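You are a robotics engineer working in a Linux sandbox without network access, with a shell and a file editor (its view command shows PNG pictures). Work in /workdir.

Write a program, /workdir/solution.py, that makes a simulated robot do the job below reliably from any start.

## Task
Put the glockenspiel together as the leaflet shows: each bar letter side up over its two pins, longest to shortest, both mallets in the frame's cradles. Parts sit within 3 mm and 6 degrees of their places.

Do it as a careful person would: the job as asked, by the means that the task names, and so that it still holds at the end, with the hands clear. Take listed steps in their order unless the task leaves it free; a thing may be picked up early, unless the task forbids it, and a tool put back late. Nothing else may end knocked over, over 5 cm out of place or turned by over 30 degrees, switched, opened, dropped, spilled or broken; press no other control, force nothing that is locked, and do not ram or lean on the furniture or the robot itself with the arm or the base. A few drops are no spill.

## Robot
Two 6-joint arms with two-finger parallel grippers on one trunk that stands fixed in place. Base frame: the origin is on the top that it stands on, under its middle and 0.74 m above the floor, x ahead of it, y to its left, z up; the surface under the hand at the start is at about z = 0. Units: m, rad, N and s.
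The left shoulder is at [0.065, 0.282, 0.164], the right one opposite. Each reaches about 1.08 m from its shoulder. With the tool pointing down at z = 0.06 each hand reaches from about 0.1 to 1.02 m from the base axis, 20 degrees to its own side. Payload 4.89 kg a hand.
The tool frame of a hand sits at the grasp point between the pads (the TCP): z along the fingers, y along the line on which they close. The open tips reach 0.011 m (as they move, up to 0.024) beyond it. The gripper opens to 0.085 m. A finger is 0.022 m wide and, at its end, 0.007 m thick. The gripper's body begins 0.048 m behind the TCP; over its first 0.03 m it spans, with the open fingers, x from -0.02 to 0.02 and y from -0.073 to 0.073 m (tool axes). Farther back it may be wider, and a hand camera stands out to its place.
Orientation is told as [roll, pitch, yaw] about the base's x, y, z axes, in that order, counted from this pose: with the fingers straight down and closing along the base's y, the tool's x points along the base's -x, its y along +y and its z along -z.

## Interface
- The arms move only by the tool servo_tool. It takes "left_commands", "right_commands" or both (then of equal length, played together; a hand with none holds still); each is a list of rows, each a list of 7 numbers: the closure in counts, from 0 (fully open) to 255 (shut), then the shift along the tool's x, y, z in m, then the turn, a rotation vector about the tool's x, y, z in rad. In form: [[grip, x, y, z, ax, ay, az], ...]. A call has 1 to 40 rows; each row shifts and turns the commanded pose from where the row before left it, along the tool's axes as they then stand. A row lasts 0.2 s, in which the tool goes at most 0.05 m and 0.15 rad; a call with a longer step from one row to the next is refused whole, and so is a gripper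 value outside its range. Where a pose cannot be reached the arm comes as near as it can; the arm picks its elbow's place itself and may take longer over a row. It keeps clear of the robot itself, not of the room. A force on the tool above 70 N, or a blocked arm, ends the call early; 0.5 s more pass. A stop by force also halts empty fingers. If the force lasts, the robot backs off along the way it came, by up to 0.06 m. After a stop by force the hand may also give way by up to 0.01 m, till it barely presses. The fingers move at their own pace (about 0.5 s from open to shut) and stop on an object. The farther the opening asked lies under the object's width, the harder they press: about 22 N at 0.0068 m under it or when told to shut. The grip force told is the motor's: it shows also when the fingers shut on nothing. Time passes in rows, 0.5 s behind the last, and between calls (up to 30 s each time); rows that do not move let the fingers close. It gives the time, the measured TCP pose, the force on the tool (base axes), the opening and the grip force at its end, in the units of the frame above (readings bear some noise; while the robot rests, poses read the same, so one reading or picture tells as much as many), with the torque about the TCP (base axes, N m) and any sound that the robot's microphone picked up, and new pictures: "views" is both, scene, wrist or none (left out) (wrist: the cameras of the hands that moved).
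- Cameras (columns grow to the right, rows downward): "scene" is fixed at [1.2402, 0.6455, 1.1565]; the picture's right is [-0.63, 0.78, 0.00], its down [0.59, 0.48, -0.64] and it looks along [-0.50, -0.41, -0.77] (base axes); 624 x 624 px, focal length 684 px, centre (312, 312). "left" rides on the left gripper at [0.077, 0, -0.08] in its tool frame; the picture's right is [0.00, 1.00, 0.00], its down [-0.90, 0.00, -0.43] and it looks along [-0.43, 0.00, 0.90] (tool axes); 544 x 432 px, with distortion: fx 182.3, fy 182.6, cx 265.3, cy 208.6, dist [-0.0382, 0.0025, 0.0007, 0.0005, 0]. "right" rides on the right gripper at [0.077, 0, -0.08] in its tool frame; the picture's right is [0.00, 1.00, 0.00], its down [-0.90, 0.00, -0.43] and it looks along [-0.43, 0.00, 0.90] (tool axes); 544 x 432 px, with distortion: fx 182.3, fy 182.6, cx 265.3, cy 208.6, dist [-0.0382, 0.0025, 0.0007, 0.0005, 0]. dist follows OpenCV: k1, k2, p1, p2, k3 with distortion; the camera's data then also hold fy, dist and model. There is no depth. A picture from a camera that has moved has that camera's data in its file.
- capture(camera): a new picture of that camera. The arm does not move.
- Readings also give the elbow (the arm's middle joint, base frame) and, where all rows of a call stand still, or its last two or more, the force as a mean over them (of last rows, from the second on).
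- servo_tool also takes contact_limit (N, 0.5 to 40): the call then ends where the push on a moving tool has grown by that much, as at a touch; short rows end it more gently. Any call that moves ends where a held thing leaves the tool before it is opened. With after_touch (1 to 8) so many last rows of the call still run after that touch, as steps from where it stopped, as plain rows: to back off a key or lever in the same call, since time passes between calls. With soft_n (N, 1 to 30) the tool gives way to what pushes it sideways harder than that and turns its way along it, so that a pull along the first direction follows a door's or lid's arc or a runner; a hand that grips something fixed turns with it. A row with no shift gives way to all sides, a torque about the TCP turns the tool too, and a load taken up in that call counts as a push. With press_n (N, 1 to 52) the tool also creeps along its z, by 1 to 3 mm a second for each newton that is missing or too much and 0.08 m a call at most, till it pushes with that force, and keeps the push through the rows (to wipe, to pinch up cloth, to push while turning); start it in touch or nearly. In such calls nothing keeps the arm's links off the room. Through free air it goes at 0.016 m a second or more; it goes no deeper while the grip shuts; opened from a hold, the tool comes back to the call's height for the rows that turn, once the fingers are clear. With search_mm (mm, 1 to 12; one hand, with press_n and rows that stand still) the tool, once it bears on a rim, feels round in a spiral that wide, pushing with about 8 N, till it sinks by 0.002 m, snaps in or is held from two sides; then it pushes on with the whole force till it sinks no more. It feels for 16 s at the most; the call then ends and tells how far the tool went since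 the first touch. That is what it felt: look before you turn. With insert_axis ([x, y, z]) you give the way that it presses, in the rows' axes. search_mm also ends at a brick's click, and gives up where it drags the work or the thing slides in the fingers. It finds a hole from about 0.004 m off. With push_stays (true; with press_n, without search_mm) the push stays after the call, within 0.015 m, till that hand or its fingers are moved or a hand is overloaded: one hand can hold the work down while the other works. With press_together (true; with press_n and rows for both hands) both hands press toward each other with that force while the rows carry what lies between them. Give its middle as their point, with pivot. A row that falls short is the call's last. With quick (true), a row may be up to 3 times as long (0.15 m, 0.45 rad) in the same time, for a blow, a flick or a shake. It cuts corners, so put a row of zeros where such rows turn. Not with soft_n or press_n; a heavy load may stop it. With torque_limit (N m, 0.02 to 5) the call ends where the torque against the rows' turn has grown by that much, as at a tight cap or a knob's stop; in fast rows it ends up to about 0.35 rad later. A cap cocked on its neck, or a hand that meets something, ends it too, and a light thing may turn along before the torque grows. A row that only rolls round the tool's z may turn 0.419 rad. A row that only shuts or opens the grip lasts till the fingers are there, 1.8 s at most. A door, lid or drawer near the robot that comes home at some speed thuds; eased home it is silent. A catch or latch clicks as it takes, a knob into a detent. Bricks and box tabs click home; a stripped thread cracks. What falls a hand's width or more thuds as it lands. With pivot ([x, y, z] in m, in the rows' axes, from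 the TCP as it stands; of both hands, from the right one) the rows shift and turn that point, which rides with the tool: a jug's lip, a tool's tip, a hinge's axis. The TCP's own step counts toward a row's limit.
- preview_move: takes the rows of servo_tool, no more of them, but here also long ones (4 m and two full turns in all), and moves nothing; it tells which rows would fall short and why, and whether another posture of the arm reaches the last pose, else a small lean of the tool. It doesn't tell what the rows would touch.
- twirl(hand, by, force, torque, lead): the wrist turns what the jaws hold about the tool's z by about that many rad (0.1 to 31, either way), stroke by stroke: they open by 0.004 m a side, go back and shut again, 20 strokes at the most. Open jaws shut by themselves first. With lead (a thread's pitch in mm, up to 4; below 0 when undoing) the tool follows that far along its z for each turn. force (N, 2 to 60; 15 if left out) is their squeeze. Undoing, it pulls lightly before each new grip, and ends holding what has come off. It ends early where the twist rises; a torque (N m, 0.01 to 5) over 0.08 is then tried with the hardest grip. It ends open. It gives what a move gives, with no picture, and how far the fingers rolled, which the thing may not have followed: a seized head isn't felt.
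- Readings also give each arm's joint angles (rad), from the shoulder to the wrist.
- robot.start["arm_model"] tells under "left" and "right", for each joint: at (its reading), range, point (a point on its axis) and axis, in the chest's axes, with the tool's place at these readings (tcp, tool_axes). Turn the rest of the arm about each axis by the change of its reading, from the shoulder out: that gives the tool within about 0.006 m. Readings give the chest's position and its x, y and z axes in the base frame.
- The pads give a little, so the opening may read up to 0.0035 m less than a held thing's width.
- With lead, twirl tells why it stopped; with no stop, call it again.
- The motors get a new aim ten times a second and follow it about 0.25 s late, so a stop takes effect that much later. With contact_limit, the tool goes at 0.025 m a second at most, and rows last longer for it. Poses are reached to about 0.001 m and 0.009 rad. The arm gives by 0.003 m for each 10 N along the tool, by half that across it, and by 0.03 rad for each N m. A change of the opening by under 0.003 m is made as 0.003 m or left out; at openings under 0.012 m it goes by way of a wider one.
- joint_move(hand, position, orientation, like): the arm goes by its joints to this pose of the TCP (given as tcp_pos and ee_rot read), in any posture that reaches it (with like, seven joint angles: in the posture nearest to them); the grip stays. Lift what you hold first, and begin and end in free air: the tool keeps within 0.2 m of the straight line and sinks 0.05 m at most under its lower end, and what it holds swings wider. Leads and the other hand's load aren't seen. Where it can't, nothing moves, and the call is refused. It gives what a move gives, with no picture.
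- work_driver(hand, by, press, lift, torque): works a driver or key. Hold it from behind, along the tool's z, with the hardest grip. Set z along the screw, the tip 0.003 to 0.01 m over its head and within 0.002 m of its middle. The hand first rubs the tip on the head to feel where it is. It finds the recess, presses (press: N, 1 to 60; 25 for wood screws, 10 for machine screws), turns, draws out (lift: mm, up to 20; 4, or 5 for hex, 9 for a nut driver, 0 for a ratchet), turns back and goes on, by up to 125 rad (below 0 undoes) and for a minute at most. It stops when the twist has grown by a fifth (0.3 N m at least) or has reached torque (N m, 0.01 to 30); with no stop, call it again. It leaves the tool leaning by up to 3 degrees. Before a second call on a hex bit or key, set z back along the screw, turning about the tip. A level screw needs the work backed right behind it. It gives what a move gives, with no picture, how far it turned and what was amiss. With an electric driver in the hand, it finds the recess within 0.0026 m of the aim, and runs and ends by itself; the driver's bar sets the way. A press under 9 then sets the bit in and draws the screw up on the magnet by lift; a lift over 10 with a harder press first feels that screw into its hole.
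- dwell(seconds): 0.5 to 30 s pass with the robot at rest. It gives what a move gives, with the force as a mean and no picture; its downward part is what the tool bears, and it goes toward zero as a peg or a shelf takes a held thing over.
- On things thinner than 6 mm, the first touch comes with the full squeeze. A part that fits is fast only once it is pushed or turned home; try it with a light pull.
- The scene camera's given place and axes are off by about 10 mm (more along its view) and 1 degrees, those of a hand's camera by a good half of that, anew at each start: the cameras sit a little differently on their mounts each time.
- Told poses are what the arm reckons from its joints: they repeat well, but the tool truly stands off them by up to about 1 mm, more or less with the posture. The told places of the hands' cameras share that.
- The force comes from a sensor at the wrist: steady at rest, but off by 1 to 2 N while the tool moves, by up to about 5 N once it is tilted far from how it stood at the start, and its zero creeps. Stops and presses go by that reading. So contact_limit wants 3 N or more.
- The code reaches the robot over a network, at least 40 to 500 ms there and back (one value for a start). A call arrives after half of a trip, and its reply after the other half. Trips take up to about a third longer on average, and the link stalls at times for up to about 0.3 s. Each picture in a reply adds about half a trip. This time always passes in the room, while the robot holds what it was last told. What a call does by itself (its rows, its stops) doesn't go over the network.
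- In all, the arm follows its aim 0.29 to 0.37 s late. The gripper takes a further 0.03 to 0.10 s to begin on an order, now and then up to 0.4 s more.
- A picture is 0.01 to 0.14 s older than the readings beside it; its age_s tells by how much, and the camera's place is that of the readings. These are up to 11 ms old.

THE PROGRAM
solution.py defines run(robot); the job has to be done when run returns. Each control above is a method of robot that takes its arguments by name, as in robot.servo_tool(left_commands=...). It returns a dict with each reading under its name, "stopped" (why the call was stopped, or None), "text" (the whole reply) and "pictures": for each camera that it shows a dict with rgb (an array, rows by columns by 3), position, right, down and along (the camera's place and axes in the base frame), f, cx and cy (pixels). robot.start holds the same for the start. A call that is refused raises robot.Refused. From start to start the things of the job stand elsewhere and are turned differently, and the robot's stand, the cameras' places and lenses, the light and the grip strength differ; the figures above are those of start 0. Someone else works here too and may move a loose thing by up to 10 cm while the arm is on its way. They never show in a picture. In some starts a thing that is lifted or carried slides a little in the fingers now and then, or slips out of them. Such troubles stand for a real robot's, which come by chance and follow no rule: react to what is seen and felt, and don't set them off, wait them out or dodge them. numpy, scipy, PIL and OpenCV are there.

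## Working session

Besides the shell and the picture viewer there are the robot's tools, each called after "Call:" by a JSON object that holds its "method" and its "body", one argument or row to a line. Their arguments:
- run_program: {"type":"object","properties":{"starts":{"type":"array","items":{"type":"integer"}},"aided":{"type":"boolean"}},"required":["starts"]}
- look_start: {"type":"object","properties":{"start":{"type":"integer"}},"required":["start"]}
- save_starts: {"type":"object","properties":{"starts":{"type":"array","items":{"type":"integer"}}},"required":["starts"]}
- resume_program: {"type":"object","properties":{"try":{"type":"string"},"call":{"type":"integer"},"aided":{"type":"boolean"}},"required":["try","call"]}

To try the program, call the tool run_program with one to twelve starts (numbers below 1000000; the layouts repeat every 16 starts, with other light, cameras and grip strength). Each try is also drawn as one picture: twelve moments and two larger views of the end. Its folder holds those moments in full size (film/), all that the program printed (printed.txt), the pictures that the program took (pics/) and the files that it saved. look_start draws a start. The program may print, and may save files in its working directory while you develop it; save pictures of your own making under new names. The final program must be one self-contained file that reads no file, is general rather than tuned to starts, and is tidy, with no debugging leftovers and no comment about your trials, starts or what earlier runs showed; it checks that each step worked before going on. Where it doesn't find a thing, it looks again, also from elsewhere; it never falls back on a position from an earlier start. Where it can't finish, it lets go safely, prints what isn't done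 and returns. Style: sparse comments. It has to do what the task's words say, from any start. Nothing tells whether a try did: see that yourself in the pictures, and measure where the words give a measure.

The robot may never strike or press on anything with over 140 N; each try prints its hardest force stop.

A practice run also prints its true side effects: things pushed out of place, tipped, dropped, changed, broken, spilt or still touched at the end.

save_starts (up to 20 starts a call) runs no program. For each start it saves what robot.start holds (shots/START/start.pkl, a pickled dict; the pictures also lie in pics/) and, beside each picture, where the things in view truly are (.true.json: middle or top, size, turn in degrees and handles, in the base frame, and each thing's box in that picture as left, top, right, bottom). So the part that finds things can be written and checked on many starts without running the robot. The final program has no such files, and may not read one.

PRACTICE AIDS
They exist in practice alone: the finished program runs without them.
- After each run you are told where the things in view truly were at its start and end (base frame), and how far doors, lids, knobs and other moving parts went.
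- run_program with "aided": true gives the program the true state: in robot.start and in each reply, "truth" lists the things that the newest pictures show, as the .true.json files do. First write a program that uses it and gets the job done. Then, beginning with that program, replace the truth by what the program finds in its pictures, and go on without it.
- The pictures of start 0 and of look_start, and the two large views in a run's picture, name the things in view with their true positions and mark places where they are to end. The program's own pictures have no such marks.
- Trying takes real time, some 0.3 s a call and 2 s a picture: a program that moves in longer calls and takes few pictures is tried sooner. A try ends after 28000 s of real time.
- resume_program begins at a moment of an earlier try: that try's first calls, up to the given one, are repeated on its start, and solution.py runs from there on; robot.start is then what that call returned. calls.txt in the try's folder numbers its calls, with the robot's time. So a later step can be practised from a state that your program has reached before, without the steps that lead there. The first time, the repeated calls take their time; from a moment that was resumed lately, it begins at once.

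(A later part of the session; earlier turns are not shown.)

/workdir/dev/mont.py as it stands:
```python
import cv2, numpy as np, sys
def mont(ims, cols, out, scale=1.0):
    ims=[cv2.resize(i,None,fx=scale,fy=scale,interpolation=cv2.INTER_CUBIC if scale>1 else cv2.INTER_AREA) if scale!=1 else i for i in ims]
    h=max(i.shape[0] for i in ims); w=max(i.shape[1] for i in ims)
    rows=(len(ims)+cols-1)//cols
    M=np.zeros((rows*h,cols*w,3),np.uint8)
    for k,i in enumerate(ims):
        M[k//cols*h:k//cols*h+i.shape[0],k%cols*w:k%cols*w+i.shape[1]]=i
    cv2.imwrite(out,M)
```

```bash
cd /workdir && sed -n 900,1285p solution.py
```

```text
    def look_from(self, hand, goal):
        self.travel(hand, goal)
        return hand.look()

    def other_parts(self, but):
        return [box for part in self.parts if part is not but and part.pose is not None
                for box in placed(part.pose, part.boxes)]

    def obstacles(self, but):
        return [TABLE] + self.boards + placed(self.frame.pose, self.frame.boxes) + self.other_parts(but)

    # ---- the cameras and the frame

    def calibrate(self, hand):
        """Finds the bars on the hand's side and, from several views of them, how its camera sits."""
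        for x, y, z, yaw in LOOKOUTS:
            view = self.look_from(hand, pointing_down(x, y * hand.sign, z, yaw))
            found = {bar: pose for bar, pose in bars_on_boards(view, self.bars).items() if pose[1, 3] * hand.sign > 0.1}
            if len(found) < 3:
                continue
            views, sightings = [view], [(view, bar, pose) for bar, pose in found.items()]
            x, y, _ = np.median([pose[:3, 3] for pose in found.values()], 0)
            for ahead, inward, yaw in ((0, 0.12, hand.sign), (0.03, 0.09, 0), (0, 0.09, -hand.sign)):
                goal = pointing_down(min(x + ahead, 0.5), y - inward * hand.sign, CRUISE_Z, yaw * np.pi / 2)
                views.append(self.look_from(hand, goal))
                sightings += [(views[-1], bar, pose) for bar, pose in bars_on_boards(views[-1], found).items()
                              if apart(pose, found[bar]) < 0.035]
            mount, error = solve_mount(hand.mount, sightings)
            if error < 0.3 and len(sightings) >= 10:
                hand.mount = mount
                for view in views:
                    view.remount(mount)
                    for bar, pose in bars_on_boards(view, self.bars).items():
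                        on_board = pose[1, 3] * hand.sign > 0.1 and abs(pose[2, 3] - BOARD_BAR_Z) < 0.005
                        if on_board and (bar in found or bar.pose is None):
                            bar.pose = bar.lead = bar.source = levelled(pose)
                self.boards += board_under([found[bar] if bar.source is None else bar.source for bar in found])
                return
        raise Unfinished(f'the {hand.side} hand finds no bars to set its camera by')

    def set_frame(self, pose):
        self.frame.pose = motion(*pose[:2, 3], rz=heading(pose))
        for part in self.home:
            part.pose = self.frame.pose @ part.seat

    def frame_guesses(self, view):
        """From the dark felts while they show, and from the bars that already lie on them."""
        seen = view.flat(view.darkness(), np.r_[view.eye[:2], FELT_TOP], 0.44)
        guesses = match_stencil(*seen, self.frame.stencil, 0.22, np.radians(np.arange(-40, 41, 2)), 4)
        for bar in self.bars:
            if bar in self.home:
                guesses += [turned_like(pose, bar.seat) @ inverse(bar.seat) for _, pose in candidates(view, bar)[:1]]
        return [motion(*pose[:2, 3], rz=heading(pose)) for pose in guesses]

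    def find_frame(self):
        for x, y in ((0.5, self.middle()[1]), (0.5, 0.14), (0.5, -0.08), (0.56, 0.25), (0.56, -0.2)):
            view = self.look_from(self.hand_for(motion(x, y, 0.1)), pointing_down(x, y, 0.22))
            fits = [fit_outline([view], self.frame, guess, FRAME_SLACK,
                                hiding=[box for part in self.home for box in placed(guess @ part.seat, part.boxes)])
                    for guess in self.frame_guesses(view)]
            rated = [(share(support, *self.frame.groups), pose) for pose, [support] in fits
                     if share(support, 'cradle') > 0.6 and share(support, 'felt', 'pin') > 0.5]
            if rated:
                self.set_frame(best(rated))
                return view
        raise Unfinished('the frame is not to be found')

    def refit_frame(self, view, hiding):
        """Corrects the frame's pose from a close view and tells whether the frame is still there."""
        fit = fit_outline([view], self.frame, self.frame.pose, KNOWN_FRAME_SLACK, hiding=hiding)
        if share(fit.support[0], 'felt', 'pin') < 0.48:
            return False
        self.set_frame(fit.pose)
        return True

    # ---- finding a part

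    def glance(self, bar):
        """Measures a bar that still lies level and letter up where it was; gives the hand that is then over it."""
        hand = self.hand_for(bar.pose)
        grasp = self.plan_grasp(hand, bar, bar.pose)
        hand.set_opening(BAR_WIDTH + 0.014)
        view = self.look_from(hand, raised(grasp.tool, max(bar.pose[2, 3] + 0.062, CLEAR_Z)))
        credit, pose = rated_fits([view], bar, [bar.pose], NEAR_SLACK, WIDE_REACHES)[0]
        if credit < 0.8 or pose[2, 2] < np.cos(0.06):
            return None
        bar.pose = bar.oriented([view], levelled(pose))
        return hand if bar.pose[2, 2] > 0 else None

    def survey(self, part, lead, yaws=(-1.57, 0, 1.57)):
        """Looks at a place from several sides for the part, however it lies; gives the hand that found it."""
        hand = self.hand_for(lead)
        hand.set_opening(FULL_OPENING)
        x, y = np.clip(lead[:2, 3], (0.37, -0.42), (0.7, 0.42))
        views = [self.look_from(hand, pointing_down(x, y, 0.13, yaw))
                 for yaw in sorted(yaws, reverse=yaw_of(hand.aim) > 0)]
        hints, hiding = [], placed(self.frame.pose, self.frame.wood) + self.other_parts(part)
        for guise in part.guises():
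            rated = rated_fits(views, guise, guise.starts(views, hiding), LOOSE_SLACK)
            rated = [(credit, pose) for credit, pose in rated if credit > 0.6 and self.possible(part, pose)]
            sure = [(credit, pose) for credit, pose in rated if credit > part.convincing]
            if sure:
                part.pose = part.choose(views, sure, self.frame.pose @ part.seat)
                return hand
            hints += rated
        if hints and yaws != SECOND_YAWS:
            return self.survey(part, best(hints), SECOND_YAWS)
        return None

    def possible(self, part, pose):
        """False where the part would be inside the table, the frame or another part."""
        others = [box for other in self.parts if other.pose is not None for box in other.core(other.pose)]
        return not collide(part.core(pose), [TABLE] + placed(self.frame.pose, self.frame.wood) + others)

    def mistaken(self, part, pose):
        """Whether a glimpse of the part is really one of another part whose place is known."""
        return any(apart(pose, other.pose) < 0.025 and abs(pose[:3, 0] @ other.pose[:3, 0]) > 0.98
                   for other in self.parts if other.pose is not None and other.paint == part.paint)

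    def leads(self, part):
        if part.lead is not None:
            yield from (motion(x, y) @ part.lead for x, y in ((0, 0), (0, 0.09), (0, -0.09), (0.09, 0)))
        for (x, y, z, yaw), hand in product(LOOKOUTS, self.hands):
            hand.set_opening(FULL_OPENING)
            view = self.look_from(hand, pointing_down(x, y * hand.sign, z, yaw))
            poses = [pose for _, pose in candidates(view, part) if not self.mistaken(part, pose)]
            yield from poses[:1]
        yield from (self.frame.pose @ motion(0, y) for y in (-0.14, 0, 0.14))

    def locate(self, part):
        """Measures the part from close by, searching for it if need be; gives the hand that is then over it."""
        if part in self.bars and part.pose is not None:
            hand = self.glance(part)
            if hand:
                return hand
            self.find_frame()
        part.pose = None
        return next(filter(None, (self.survey(part, lead) for lead in self.leads(part))), None)

    def astray(self, part, pose):
        """How far the pose is from the part's seat, as a multiple of what passes."""
        off = inverse(self.frame.pose @ part.seat) @ pose
        gaps = (carry(off, part.bearings) - part.bearings) / part.leeway
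        return max(np.abs(gaps).max(), np.linalg.norm(motion_between(np.eye(4), off)[3:]) / 0.09)

    def is_home(self, part):
        if 1 < self.astray(part, part.pose) < 10:
            self.find_frame()
        return self.astray(part, part.pose) <= 1

    def inspect(self):
        """Looks the whole frame over and stops trusting what no longer seems to lie in its seat."""
        view = self.find_frame()
        for part in list(self.home):
            credit, pose = rated_fits([view], part, [part.pose], SEATED_SLACK)[0]
            if credit < 0.45 or self.astray(part, pose) > 1.5:
                self.home.remove(part)
                part.lead = part.pose
        for mallet in self.mallets:
            if mallet.lead is None:
                mallet.lead = next((pose for _, pose in candidates(view, mallet)), None)

    # ---- handling a part

    def plan_grasp(self, hand, part, pose):
        """The deepest hold for which the open fingers are clear of all that is known, else one that is not clear."""
        top, width = part.handle(pose)
        if abs(yaw_of(top @ motion(rx=np.pi))) > YAW_LIMIT:
            top = top @ motion(rz=np.pi)
        roll = np.arctan2(top[2, 1], top[2, 2])
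        top = top @ motion(rx=np.clip(roll, -0.35, 0.35) - roll)
        # Leaning inward and away from the base keeps the shoulder off the leaflet and brings near places into reach.
        swing, radial = hand.swing(top), np.r_[top[:2, 3] - hand.base, 0]
        lean = np.clip(swing - 0.2, 0, 0.18) * -hand.sign * top[1, 0] * (part.setbacks % 2 == 0)
        tilt = np.cross((0, 0, np.clip(max(swing - 0.35, 3 * (0.28 - np.linalg.norm(radial))), 0, 0.24)), unit(radial))
        rooms = (0.008,) if part.setbacks else (0.014, 0.008)
        holds = [Grasp(tool_at(top, width, along, depth, lean, tilt), top[:3, 2], depth, width, width + room, True)
                 for shifts in (GRASP_SHIFTS, part.far_shifts)
                 for depth, along, room in product(part.depths, np.roll(shifts, -part.setbacks), rooms)]
        obstacles = [box for box in self.obstacles(part) if overlap(box, Box(top, np.array([0.12, 0.1, 0.15])))]
        return next((hold for hold in holds if not collide(placed(hold.tool, gripper_boxes(hold.opening)), obstacles)),
                    holds[0]._replace(clear=False))

    def drag_clear(self, hand, bar):
        """Slides a bar that lies too close to something into the open, under the shut fingertips."""
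        obstacles = self.obstacles(bar)
        in_the_way = [box for box in obstacles if not collide(bar.core(bar.pose), [box])]
        top, _ = bar.handle(bar.pose)
        for x, y in np.roll(DRAGS, -bar.setbacks, 0):
            shift = motion(*motion(rz=heading(top))[:3, :2] @ (x, y))
            goal = shift @ bar.pose
            if collide(bar.core(goal), in_the_way) or not self.plan_grasp(hand, bar, goal).clear:
                continue
            for turn, aside in product((0, np.pi / 2), (0, 0.005, -0.005)):
                yaw = (heading(top) + turn + np.pi / 2) % np.pi - np.pi / 2
                start = pointing_down(*carry(top, (0, aside, 0)) + (0, 0, tip_reach(0)), yaw)
                shut = placed(motion(z=0.005) @ start, gripper_boxes(0))
                if not collide(shut + placed(shift, shut), obstacles):
                    hand.set_opening(0)
                    self.travel(hand, raised(start, CLEAR_Z))
                    hand.move(motion(z=-0.004) @ start, pace=0.004, contact_limit=4)
                    if apart(hand.tool, start) < 0.009:
                        hand.move(shift @ hand.aim, pace=0.004, press_n=7)
                    hand.move(raised(hand.aim, CLEAR_Z), pace=0.01)
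                    return True
        return False

    def pick(self, hand, part):
        """Lifts the part and gives its pose in the hand, or None if the fingers did not get it."""
        grasp = self.plan_grasp(hand, part, part.pose)
        if not grasp.clear and part in self.bars and abs(part.pose[2, 2]) > 0.8 and self.drag_clear(hand, part):
            return None
        near = motion(*0.02 * grasp.way_out) @ grasp.tool
        hand.set_opening(grasp.opening)
        if not self.travel(hand, raised(near, CLEAR_Z)):
            return None
        if not hand.move(near, grasp.tool, pace=0.005, contact_limit=5):
            hand.rise(0.002)
        if apart(hand.aim, grasp.tool) < grasp.depth - 0.002:
            hand.open_to(0)
            if hand.holds() and abs(hand.opening - grasp.width) < 0.0035:
                held = squared(inverse(hand.tool) @ part.pose)
                hand.move(near, pace=0.01)
                return held
            hand.open_to(grasp.opening)
        hand.move(raised(motion(*0.01 * grasp.way_out) @ hand.aim, CLEAR_Z), pace=0.01)
        return None

    def bring(self, hand, goal):
        arrived = hand.holds() and self.travel(hand, goal)
        if not hand.holds():
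            raise Slipped(hand.tool)
        return arrived

    def hand_over(self, giver, bar, held):
        """The other hand takes the bar a quarter turn nearer to its lettered face; gives the holder and its hold."""
        taker = self.other(giver)
        side = -np.sign(held[1, 2]) if abs(held[1, 2]) > 0.7 else giver.sign
        upright = pointing_down(0.55, 0, 0.18, side * np.pi / 2 - 1.1 * giver.sign)
        hold = inverse(held @ pose_of(axes=np.round(held[:3, :3].T)))
        ready, offered = upright @ motion(0, 0.16 * side, -0.05) @ hold, upright @ motion(rx=0.9 * side) @ hold
        if self.bring(giver, ready) and giver.move(offered) and giver.holds():
            pose = giver.tool @ held
            top, width = bar.handle(pose)
            top = turned_like(top, motion(rz=np.pi))
            taken = carry(inverse(top) @ giver.tool, (0, 0, 0.015))[0]
            away = 1 if taken < 0 else -1
            tool = tool_at(top, width, taken + 0.033 * away, 0.010, 0.4 * away)
            above = tool @ motion(z=-0.05)
            taker.set_opening(width + 0.016)
            if taker.move(*self.route(taker.aim, above)) and taker.move(tool, pace=0.005, contact_limit=5):
                taker.open_to(0)
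            if taker.holds():
                giver.open_to(giver.opening + 0.02)
                giver.move(offered @ motion(z=-0.07), ready)
                return taker, squared(inverse(taker.tool) @ pose)
            taker.open_to(width + 0.016)
            taker.move(above)
        giver.move(ready)
        if not giver.holds():
            raise Slipped(giver.tool)
        return giver, held

    @staticmethod
    def refit_held(view, part, held):
        """How well the view shows the part in the hand, and where it is now; it may have slid."""
        pose = view.tool @ held
        credit, found = rated_fits([view], part, [pose], part.held_slack, (8,) + WIDE_REACHES)[0]
        if credit < 0.85:
            slides = product((-0.005, 0, 0.005), (0, -0.004, -0.008, -0.012), (-0.15, 0, 0.15))
            guesses = [pose @ motion(x, 0, z, ry=pitch) for x, z, pitch in slides]
            slid = rated_fits([view], part, guesses, part.held_slack)[0]
            if slid[0] > credit + 0.08:
                credit, found = slid
        return credit, inverse(view.tool) @ found if credit > 0.55 else held

    def at_seat(self, hand, part, held, lift, tip_floor):
        """The tool's pose with the part lift over its seat, or as much higher as keeps the fingertips off tip_floor."""
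        tool = motion(z=lift) @ self.frame.pose @ part.seat @ inverse(held)
        return motion(z=max(tip_floor - lowest_tip(tool, hand.opening), 0)) @ tool

    def place(self, hand, part, held):
        """Lines the part up over its seat by sight and lowers it in. If it will not go in, it is put back."""
        for _ in range(5):
            self.bring(hand, self.at_seat(hand, part, held, 0.026, PIN_TOP + 0.002))
            view = hand.look()
            credit, held = self.refit_held(view, part, held)
            doubtful = credit < part.convincing - 0.15 and part.setbacks < 2
            if doubtful or not self.refit_frame(view, self.other_parts(part) + placed(view.tool @ held, part.boxes)):
                break
            above = self.at_seat(hand, part, held, 0.026, PIN_TOP + 0.002)
            if apart(above, hand.aim) > 0.003 or not self.bring(hand, above):
                continue
            touched = not hand.move(self.at_seat(hand, part, held, -0.003, part.tip_floor), pace=0.003, contact_limit=4)
            if not hand.holds():
                raise Slipped(hand.tool)
            seat = self.frame.pose @ part.seat
            if not touched or (hand.tool @ held)[2, 3] - seat[2, 3] < part.entered:
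                hand.set_opening(hand.opening + 0.006)
                hand.rise(0.001 * touched)
                hand.move(raised(hand.aim, CLEAR_Z), pace=0.01)
                part.pose = part.lead = seat
                return
        part.setbacks += 1
        self.set_down(hand, part, held)
        self.find_frame()

    def set_down(self, hand, part, held):
        """Lays the part where it first lay, or a bar on a vacated place that is nearer."""
        vacated = [bar.source for bar in self.home if part in self.bars and bar.source is not None]
        spot = min([part.source] + vacated, key=lambda pose: apart(pose, pointing_down(0.5, 0.3 * hand.sign, 0)))
        tools = [spot @ motion(rx=quarter * np.pi / 2) @ inverse(held) for quarter in range(4)]
        self.bring(hand, motion(z=0.03) @ min(tools, key=lambda tool: tool[2, 2]))
        self.let_go(hand)
        part.pose, part.lead = None, spot

    @staticmethod
    def let_go(hand):
        """Lowers what the hand holds until it is borne, then opens."""
        down = motion(z=-lowest_tip(hand.aim, hand.opening)) @ hand.aim
        hand.move(down, pace=0.003, contact_limit=4)
        hand.rise(0.001)
        hand.open_to(hand.opening + 0.008)
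        hand.move(raised(motion(z=0.02) @ hand.aim, CLEAR_Z), pace=0.01)

    def transfer(self, hand, part):
        """One try at seating the part. One that lay awkwardly is only laid down the right way."""
        held = self.pick(hand, part)
        if held is None:
            part.setbacks += 1
            return
        for _ in range(2):
            if part in self.bars and held[2, 2] > -0.6:
                hand, held = self.hand_over(hand, part, held)
        twisted = abs(yaw_of(self.frame.pose @ part.seat @ inverse(held))) > YAW_LIMIT
        by_an_end = abs(inverse(held @ part.handle(np.eye(4))[0])[0, 3]) > 0.04
        if twisted or by_an_end or part.pose[2, 2] < 0.92:
            self.set_down(hand, part, held)
        else:
            self.place(hand, part, held)

    def install(self, part):
        while hand := self.locate(part):
            part.lead = part.pose
            if self.is_home(part):
                self.home.append(part)
                return
            if part.source is None:
                part.source = part.pose
            if part.tries == MOST_TRIES:
                return
            part.tries += 1
            try:
                self.transfer(hand, part)
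            except Slipped as slip:
                part.pose, part.lead = None, slip.args[0]

    def do(self):
        for hand in self.hands:
            self.calibrate(hand)
        for _ in range(3):
            self.inspect()
            missing = [part for part in self.parts if part not in self.home]
            for part in missing:
                self.install(part)
            if not missing:
                return

    def withdraw(self):
        for hand in self.hands:
            if hand.holds():
                self.let_go(hand)
        for hand in self.hands:
            self.park(hand)


def run(robot):
    job = Job(robot)
    try:
        job.do()
    except (Unfinished, robot.Refused) as reason:
        print(f'Stopped: {reason}')
    finally:
        job.withdraw()
    missing = [part.name for part in job.parts if part not in job.home]
    print(f"Not in place: {', '.join(missing)}." if missing else 'The glockenspiel is together.')
```

Call:
{"method": "run_program", "body": {
  "starts": [76,77,78,79,80,81]
}}

```text
start 76: the program ran to its end; ended at 596 s after 260 calls; force stops 0; side effects: none; picture: runs/028_start76/film.png
truly, at the start (base frame, m): glockenspiel frame middle [0.464, 0.073, 0.031], turned 91.0 degrees; long red tone bar middle [0.417, -0.269, 0.023], turned 180.0 degrees; long orange tone bar middle [0.369, 0.463, 0.023], turned -163.0 degrees; long yellow tone bar middle [0.561, -0.269, 0.023], turned 180.0 degrees; long green tone bar middle [0.506, 0.505, 0.023], turned -163.0 degrees; long teal tone bar middle [0.321, -0.269, 0.023], turned 180.0 degrees; long blue tone bar middle [0.465, -0.269, 0.023], turned 180.0 degrees; long purple tone bar middle [0.414, 0.477, 0.023], turned -163.0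 degrees; short red tone bar middle [0.369, -0.269, 0.023], turned 180.0 degrees; short orange tone bar middle [0.277, 0.435, 0.023], turned -163.0 degrees; short yellow tone bar middle [0.609, -0.269, 0.023], turned 180.0 degrees; short green tone bar middle [0.323, 0.449, 0.023], turned -163.0 degrees; short teal tone bar middle [0.46, 0.491, 0.023], turned -163.0 degrees; short blue tone bar middle [0.513, -0.269, 0.023], turned 180.0 degrees; red-headed mallet middle [0.653, 0.049, 0.031], turned 99.0 degrees; red-headed mallet middle [0.617, 0.044, 0.031], turned -81.0 degrees
truly, at the end (base frame, m): glockenspiel frame middle [0.464, 0.073, 0.031], turned 91.0 degrees; long red tone bar middle [0.43, -0.107, 0.048], turned 90.0 degrees; long orange tone bar middle [0.43, -0.078, 0.048], turned 91.0 degrees; long yellow tone bar middle [0.43, -0.046, 0.048], turned 91.0 degrees; long green tone bar middle [0.428, -0.018, 0.048], turned 91.0 degrees; long teal tone bar middle [0.429, 0.013, 0.048], turned 91.0 degrees; long blue tone bar middle [0.428, 0.042, 0.048], turned 91.0 degrees; long purple tone bar middle [0.427, 0.072, 0.048], turned 92.0 degrees; short red tone bar middle [0.427, 0.102, 0.048], turned 91.0 degrees; short orange tone bar middle [0.426, 0.132, 0.048], turned 92.0 degrees; short yellow tone bar middle [0.426, 0.163, 0.048], turned 91.0 degrees; short green tone bar middle [0.425, 0.192, 0.048], turned 91.0 degrees; short teal tone bar middle [0.424, 0.223, 0.048], turned 89.0 degrees; short blue tone bar middle [0.426, 0.253, 0.048], turned 91.0 degrees; red-headed mallet middle [0.549, 0.075, 0.032], turned 91.0 degrees; red-headed mallet middle [0.518, 0.075, 0.032], turned -89.0 degrees
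The glockenspiel is together.

start 77: the program ran to its end; ended at 642 s after 283 calls; force stops 0; side effects: none; picture: runs/028_start77/film.png
truly, at the start (base frame, m): glockenspiel frame middle [0.447, -0.057, 0.031], turned 90.0 degrees; long red tone bar middle [0.432, -0.399, 0.023], turned -180.0 degrees; long orange tone bar middle [0.422, 0.299, 0.023], turned 179.0 degrees; long yellow tone bar middle [0.576, -0.399, 0.023], turned -180.0 degrees; long green tone bar middle [0.566, 0.296, 0.023], turned 179.0 degrees; long teal tone bar middle [0.336, -0.399, 0.023], turned -180.0 degrees; long blue tone bar middle [0.48, -0.399, 0.023], turned -180.0 degrees; long purple tone bar middle [0.47, 0.298, 0.023], turned 179.0 degrees; short red tone bar middle [0.384, -0.399, 0.023], turned -180.0 degrees; short orange tone bar middle [0.326, 0.3, 0.023], turned 179.0 degrees; short yellow tone bar middle [0.624, -0.399, 0.023], turned -180.0 degrees; short green tone bar middle [0.374, 0.299, 0.023], turned 179.0 degrees; short teal tone bar middle [0.518, 0.297, 0.023], turned 179.0 degrees; short blue tone bar middle [0.528, -0.399, 0.023], turned -180.0 degrees; red-headed mallet middle [0.639, -0.089, 0.031], turned 95.0 degrees; red-headed mallet middle [0.603, -0.092, 0.031], turned -85.0 degrees
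truly, at the end (base frame, m): glockenspiel frame middle [0.447, -0.057, 0.031], turned 90.0 degrees; long red tone bar middle [0.41, -0.237, 0.048], turned 90.0 degrees; long orange tone bar middle [0.41, -0.207, 0.048], turned 90.0 degrees; long yellow tone bar middle [0.411, -0.177, 0.048], turned 90.0 degrees; long green tone bar middle [0.41, -0.147, 0.048], turned 90.0 degrees; long teal tone bar middle [0.41, -0.116, 0.048], turned 91.0 degrees; long blue tone bar middle [0.411, -0.087, 0.048], turned 89.0 degrees; long purple tone bar middle [0.41, -0.057, 0.048], turned 89.0 degrees; short red tone bar middle [0.411, -0.026, 0.048], turned 90.0 degrees; short orange tone bar middle [0.412, 0.003, 0.048], turned 89.0 degrees; short yellow tone bar middle [0.411, 0.034, 0.048], turned 90.0 degrees; short green tone bar middle [0.411, 0.064, 0.048], turned 88.0 degrees; short teal tone bar middle [0.412, 0.094, 0.048], turned 89.0 degrees; short blue tone bar middle [0.412, 0.123, 0.048], turned 88.0 degrees; red-headed mallet middle [0.533, -0.057, 0.032], turned 90.0 degrees; red-headed mallet middle [0.501, -0.057, 0.032], turned -90.0 degrees
The glockenspiel is together.

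start 78: the program ran to its end; ended at 606 s after 261 calls; force stops 0; side effects: none; picture: runs/028_start78/film.png
truly, at the start (base frame, m): glockenspiel frame middle [0.438, -0.034, 0.031], turned 88.0 degrees; long red tone bar middle [0.416, -0.37, 0.023], turned -180.0 degrees; long orange tone bar middle [0.468, 0.35, 0.023], turned 180.0 degrees; long yellow tone bar middle [0.56, -0.37, 0.023], turned -180.0 degrees; long green tone bar middle [0.612, 0.349, 0.023], turned 180.0 degrees; long teal tone bar middle [0.32, -0.37, 0.023], turned -180.0 degrees; long blue tone bar middle [0.464, -0.37, 0.023], turned -180.0 degrees; long purple tone bar middle [0.516, 0.349, 0.023], turned 180.0 degrees; short red tone bar middle [0.368, -0.37, 0.023], turned -180.0 degrees; short orange tone bar middle [0.372, 0.351, 0.023], turned 180.0 degrees; short yellow tone bar middle [0.608, -0.37, 0.023], turned -180.0 degrees; short green tone bar middle [0.42, 0.35, 0.023], turned 180.0 degrees; short teal tone bar middle [0.564, 0.349, 0.023], turned 180.0 degrees; short blue tone bar middle [0.512, -0.37, 0.023], turned -180.0 degrees; red-headed mallet middle [0.638, 0.046, 0.031], turned 75.0 degrees; red-headed mallet middle [0.603, 0.055, 0.031], turned -105.0 degrees
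truly, at the end (base frame, m): glockenspiel frame middle [0.438, -0.034, 0.031], turned 88.0 degrees; long red tone bar middle [0.397, -0.212, 0.048], turned 88.0 degrees; long orange tone bar middle [0.397, -0.182, 0.048], turned 88.0 degrees; long yellow tone bar middle [0.398, -0.153, 0.048], turned 88.0 degrees; long green tone bar middle [0.399, -0.123, 0.048], turned 88.0 degrees; long teal tone bar middle [0.4, -0.093, 0.048], turned 89.0 degrees; long blue tone bar middle [0.4, -0.062, 0.048], turned 88.0 degrees; long purple tone bar middle [0.402, -0.032, 0.048], turned 88.0 degrees; short red tone bar middle [0.403, -0.003, 0.048], turned 89.0 degrees; short orange tone bar middle [0.404, 0.027, 0.048], turned 89.0 degrees; short yellow tone bar middle [0.405, 0.057, 0.048], turned 89.0 degrees; short green tone bar middle [0.406, 0.087, 0.048], turned 88.0 degrees; short teal tone bar middle [0.406, 0.117, 0.048], turned 88.0 degrees; short blue tone bar middle [0.408, 0.146, 0.048], turned 88.0 degrees; red-headed mallet middle [0.523, -0.036, 0.032], turned 89.0 degrees; red-headed mallet middle [0.492, -0.036, 0.032], turned -92.0 degrees
The glockenspiel is together.

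start 79: the program ran to its end; ended at 594 s after 261 calls; force stops 0; side effects: none; picture: runs/028_start79/film.png
truly, at the start (base frame, m): glockenspiel frame middle [0.445, 0.032, 0.031], turned 88.0 degrees; long red tone bar middle [0.451, -0.308, 0.023], turned 174.0 degrees; long orange tone bar middle [0.476, 0.411, 0.023], turned 165.0 degrees; long yellow tone bar middle [0.595, -0.322, 0.023], turned 174.0 degrees; long green tone bar middle [0.614, 0.372, 0.023], turned 165.0 degrees; long teal tone bar middle [0.356, -0.298, 0.023], turned 174.0 degrees; long blue tone bar middle [0.499, -0.312, 0.023], turned 174.0 degrees; long purple tone bar middle [0.522, 0.398, 0.023], turned 165.0 degrees; short red tone bar middle [0.404, -0.303, 0.023], turned 174.0 degrees; short orange tone bar middle [0.383, 0.436, 0.023], turned 165.0 degrees; short yellow tone bar middle [0.643, -0.326, 0.023], turned 174.0 degrees; short green tone bar middle [0.429, 0.424, 0.023], turned 165.0 degrees; short teal tone bar middle [0.568, 0.385, 0.023], turned 165.0 degrees; short blue tone bar middle [0.547, -0.317, 0.023], turned 174.0 degrees; red-headed mallet middle [0.652, 0.101, 0.031], turned 99.0 degrees; red-headed mallet middle [0.615, 0.095, 0.031], turned -81.0 degrees
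truly, at the end (base frame, m): glockenspiel frame middle [0.445, 0.032, 0.031], turned 88.0 degrees; long red tone bar middle [0.401, -0.146, 0.048], turned 88.0 degrees; long orange tone bar middle [0.403, -0.116, 0.048], turned 88.0 degrees; long yellow tone bar middle [0.404, -0.086, 0.048], turned 87.0 degrees; long green tone bar middle [0.405, -0.056, 0.048], turned 88.0 degrees; long teal tone bar middle [0.406, -0.027, 0.048], turned 88.0 degrees; long blue tone bar middle [0.406, 0.002, 0.048], turned 88.0 degrees; long purple tone bar middle [0.408, 0.033, 0.048], turned 88.0 degrees; short red tone bar middle [0.409, 0.064, 0.048], turned 88.0 degrees; short orange tone bar middle [0.41, 0.093, 0.048], turned 90.0 degrees; short yellow tone bar middle [0.412, 0.122, 0.048], turned 89.0 degrees; short green tone bar middle [0.413, 0.153, 0.048], turned 88.0 degrees; short teal tone bar middle [0.414, 0.183, 0.048], turned 88.0 degrees; short blue tone bar middle [0.415, 0.212, 0.048], turned 88.0 degrees; red-headed mallet middle [0.53, 0.028, 0.032], turned 88.0 degrees; red-headed mallet middle [0.498, 0.03, 0.032], turned -92.0 degrees
The glockenspiel is together.

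start 80: the program ran to its end; ended at 579 s after 260 calls; force stops 0; side effects: none; picture: runs/028_start80/film.png
truly, at the start (base frame, m): glockenspiel frame middle [0.464, 0.093, 0.031], turned 90.0 degrees; long red tone bar middle [0.451, -0.264, 0.023], turned -175.0 degrees; long orange tone bar middle [0.441, 0.467, 0.023], turned 176.0 degrees; long yellow tone bar middle [0.595, -0.251, 0.023], turned -175.0 degrees; long green tone bar middle [0.584, 0.457, 0.023], turned 176.0 degrees; long teal tone bar middle [0.356, -0.272, 0.023], turned -175.0 degrees; long blue tone bar middle [0.499, -0.26, 0.023], turned -175.0 degrees; long purple tone bar middle [0.488, 0.463, 0.023], turned 176.0 degrees; short red tone bar middle [0.404, -0.268, 0.023], turned -175.0 degrees; short orange tone bar middle [0.345, 0.474, 0.023], turned 176.0 degrees; short yellow tone bar middle [0.643, -0.247, 0.023], turned -175.0 degrees; short green tone bar middle [0.393, 0.47, 0.023], turned 176.0 degrees; short teal tone bar middle [0.536, 0.46, 0.023], turned 176.0 degrees; short blue tone bar middle [0.547, -0.256, 0.023], turned -175.0 degrees; red-headed mallet middle [0.638, 0.086, 0.031], turned 96.0 degrees; red-headed mallet middle [0.601, 0.083, 0.031], turned -84.0 degrees
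truly, at the end (base frame, m): glockenspiel frame middle [0.464, 0.093, 0.031], turned 90.0 degrees; long red tone bar middle [0.428, -0.087, 0.048], turned 90.0 degrees; long orange tone bar middle [0.427, -0.057, 0.048], turned 91.0 degrees; long yellow tone bar middle [0.428, -0.027, 0.048], turned 90.0 degrees; long green tone bar middle [0.426, 0.004, 0.048], turned 90.0 degrees; long teal tone bar middle [0.427, 0.032, 0.048], turned 90.0 degrees; long blue tone bar middle [0.427, 0.062, 0.048], turned 90.0 degrees; long purple tone bar middle [0.428, 0.092, 0.048], turned 90.0 degrees; short red tone bar middle [0.427, 0.123, 0.048], turned 90.0 degrees; short orange tone bar middle [0.427, 0.153, 0.048], turned 91.0 degrees; short yellow tone bar middle [0.427, 0.183, 0.048], turned 90.0 degrees; short green tone bar middle [0.427, 0.212, 0.048], turned 91.0 degrees; short teal tone bar middle [0.427, 0.243, 0.048], turned 90.0 degrees; short blue tone bar middle [0.428, 0.273, 0.048], turned 90.0 degrees; red-headed mallet middle [0.549, 0.093, 0.032], turned 90.0 degrees; red-headed mallet middle [0.518, 0.093, 0.032], turned -90.0 degrees
The glockenspiel is together.

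start 81: the program ran to its end; ended at 103 s after 33 calls; force stops 0; side effects: none; picture: runs/028_start81/film.png
truly, at the start (base frame, m): glockenspiel frame middle [0.448, 0.013, 0.031], turned 90.0 degrees; long red tone bar middle [0.455, -0.32, 0.023], turned -178.0 degrees; long orange tone bar middle [0.473, 0.389, 0.023], turned 165.0 degrees; long yellow tone bar middle [0.599, -0.316, 0.023], turned -178.0 degrees; long green tone bar middle [0.612, 0.352, 0.023], turned 165.0 degrees; long teal tone bar middle [0.359, -0.322, 0.023], turned -178.0 degrees; long blue tone bar middle [0.503, -0.318, 0.023], turned -178.0 degrees; long purple tone bar middle [0.519, 0.377, 0.023], turned 165.0 degrees; short red tone bar middle [0.407, -0.321, 0.023], turned -178.0 degrees; short orange tone bar middle [0.38, 0.414, 0.023], turned 165.0 degrees; short yellow tone bar middle [0.647, -0.315, 0.023], turned -178.0 degrees; short green tone bar middle [0.426, 0.402, 0.023], turned 165.0 degrees; short teal tone bar middle [0.566, 0.364, 0.023], turned 165.0 degrees; short blue tone bar middle [0.551, -0.317, 0.023], turned -178.0 degrees; red-headed mallet middle [0.646, 0.006, 0.031], turned 89.0 degrees; red-headed mallet middle [0.609, 0.006, 0.031], turned -91.0 degrees
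truly, at the end (base frame, m): glockenspiel frame middle [0.448, 0.013, 0.031], turned 90.0 degrees; long red tone bar middle [0.455, -0.32, 0.023], turned -178.0 degrees; long orange tone bar middle [0.473, 0.389, 0.023], turned 165.0 degrees; long yellow tone bar middle [0.599, -0.316, 0.023], turned -178.0 degrees; long green tone bar middle [0.612, 0.352, 0.023], turned 165.0 degrees; long teal tone bar middle [0.359, -0.322, 0.023], turned -178.0 degrees; long blue tone bar middle [0.503, -0.318, 0.023], turned -178.0 degrees; long purple tone bar middle [0.519, 0.377, 0.023], turned 165.0 degrees; short red tone bar middle [0.407, -0.321, 0.023], turned -178.0 degrees; short orange tone bar middle [0.38, 0.414, 0.023], turned 165.0 degrees; short yellow tone bar middle [0.647, -0.315, 0.023], turned -178.0 degrees; short green tone bar middle [0.426, 0.402, 0.023], turned 165.0 degrees; short teal tone bar middle [0.566, 0.364, 0.023], turned 165.0 degrees; short blue tone bar middle [0.551, -0.317, 0.023], turned -178.0 degrees; red-headed mallet middle [0.646, 0.006, 0.031], turned 89.0 degrees; red-headed mallet middle [0.609, 0.006, 0.031], turned -91.0 degrees
Stopped: the left hand finds no bars to set its camera by
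Not in place: long red bar, long orange bar, long yellow bar, long green bar, long teal bar, long blue bar, long purple bar, short red bar, short orange bar, short yellow bar, short green bar, short teal bar, short blue bar, inner mallet, outer mallet.
```

```bash
cd /workdir && ls runs/028_start81 runs/028_start81/pics && cat runs/028_start81/calls.txt | cut -c1-160
```

```text
runs/028_start81:
calls.txt
film
film.png
pics
printed.txt
solution.py

runs/028_start81/pics:
000_left.json
000_left.png
000_right.json
000_right.png
000_scene.json
000_scene.png
003_right.json
003_right.png
006_right.json
006_right.png
008_right.json
008_right.png
011_right.json
011_right.png
015_left.json
015_left.png
018_left.json
018_left.png
020_left.json
020_left.png
023_left.json
023_left.png
025_left.json
025_left.png
028_left.json
028_left.png
031_left.json
031_left.png
034_left.json
034_left.png
037_left.json
037_left.png
039_left.json
039_left.png
042_left.json
042_left.png
1 2.6 s servo_tool
2 4.5 s servo_tool
3 4.6 s capture
4 9.4 s servo_tool
5 9.5 s capture
6 13.9 s servo_tool
7 14.0 s capture
8 18.7 s servo_tool
9 18.8 s capture
10 37.3 s servo_tool
11 39.9 s servo_tool
12 40.0 s capture
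13 46.0 s servo_tool
14 46.1 s capture
15 50.5 s servo_tool
16 50.6 s capture
17 55.4 s servo_tool
18 55.5 s capture
19 60.2 s servo_tool
20 60.4 s capture
21 67.1 s servo_tool
22 67.2 s capture
23 76.1 s servo_tool
24 76.2 s capture
25 81.1 s servo_tool
26 81.2 s capture
27 87.2 s servo_tool
28 87.3 s capture
29 91.6 s servo_tool
30 91.7 s capture
31 96.3 s servo_tool
32 96.4 s capture
33 103.2 s servo_tool
```

View /workdir/runs/028_start81/film.png

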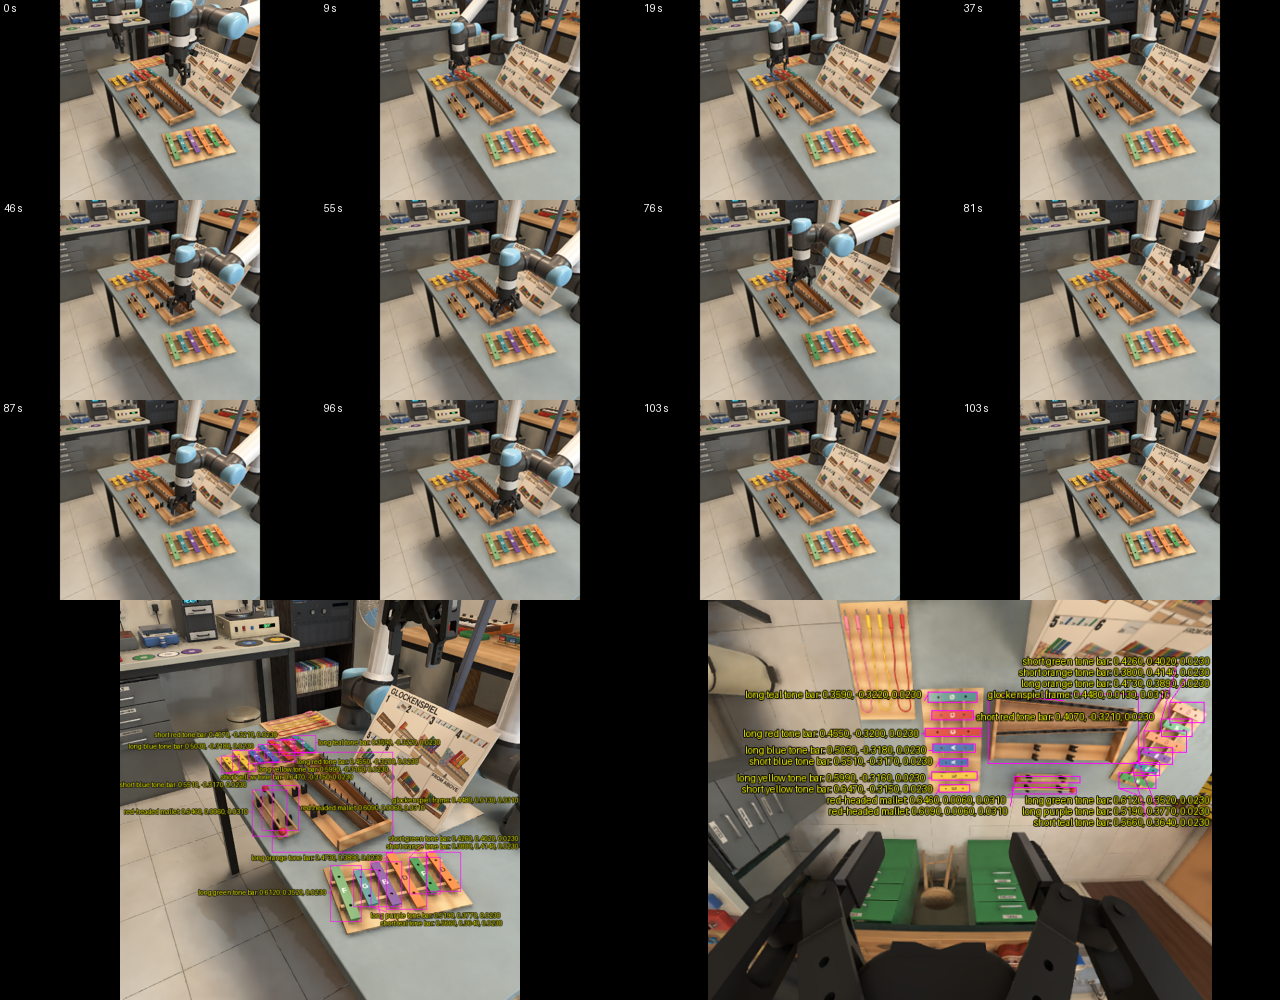

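```bash
cd /workdir && cat dev/rp.py | head -60; cat runs/028_start81/pics/018_left.json; python -c "
import cv2,numpy as np
ims=[cv2.imread(f'runs/028_start81/pics/{n}_left.png') for n in ('015','018','020','023','034','037')]
cv2.imwrite('/tmp/m81.png',np.vstack([np.hstack(ims[:3]),np.hstack(ims[3:])]))"
```

```text
import sys,pickle,json,time,glob,os; sys.path.insert(0,'dev')
def note(*a): print(*a)
exec(''.join(open(f).read() for f in sorted(glob.glob('src/*.py'))))
from mont import mont
np.set_printoptions(suppress=True, linewidth=200)
class Run:
    def __init__(s,k):
        s.dir=glob.glob('runs/%03d_start%s'%(int(str(k).split(':')[0]),(str(k).split(':')+['*'])[1]))[0]; s.rec=pickle.load(open(s.dir+'/log.pkl','rb'))
        s.looks={l['n']:l for l in s.rec['looks']}; s.calls={c['n']:c for c in s.rec['calls']}
        s.files=dict(zip(s.looks,sorted((f for f in glob.glob(s.dir+'/pics/*.png') if '/000_' not in f),key=lambda f:int(os.path.basename(f).split('_')[0]))))
    def rgb(s,n): return cv2.imread(s.files[n])[...,::-1].copy()
    def view(s,n,mount=None):
        l=s.looks[n]; return View(dict(l['pic'],rgb=s.rgb(n)),l['tool'],l['mount'] if mount is None else mount,l['opening'])
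def draw(v,items=(),k=3,crop=None,gamma=1.0):
    im=cv2.resize((255*(np.clip(v.rgb[...,::-1],0,255)/255)**gamma).astype(np.uint8),None,fx=k,fy=k,interpolation=cv2.INTER_CUBIC)
    P=lambda p:tuple(int(round(x)) for x in (p+0.5)*k-0.5)
    for thing,pose,*hid in items:
        e=find_edges(v,thing,pose,1.5,*hid); m=misfit(e,pose)
        for p,q,f,d in zip(v.project(carry(pose,e.points)),e.pixels,e.found,m):
            cv2.circle(im,P(p),1,(0,255,0) if f and abs(d)<0.8 else (255,0,255),-1)
    if crop: im=im[crop[1]*k:crop[3]*k,crop[0]*k:crop[2]*k]
    return im
{"position": [0.4998, 0.1677, 0.1888], "right": [-1.0, -0.0038, 0.0023], "down": [-0.0025, 0.9026, 0.4305], "along": [-0.0037, 0.4305, -0.9026], "f": 182.3, "cx": 265.3, "cy": 208.6, "fy": 182.6, "dist": [-0.0382, 0.0025, 0.0007, 0.0005, 0], "model": "radial", "age_s": 0.103}
```

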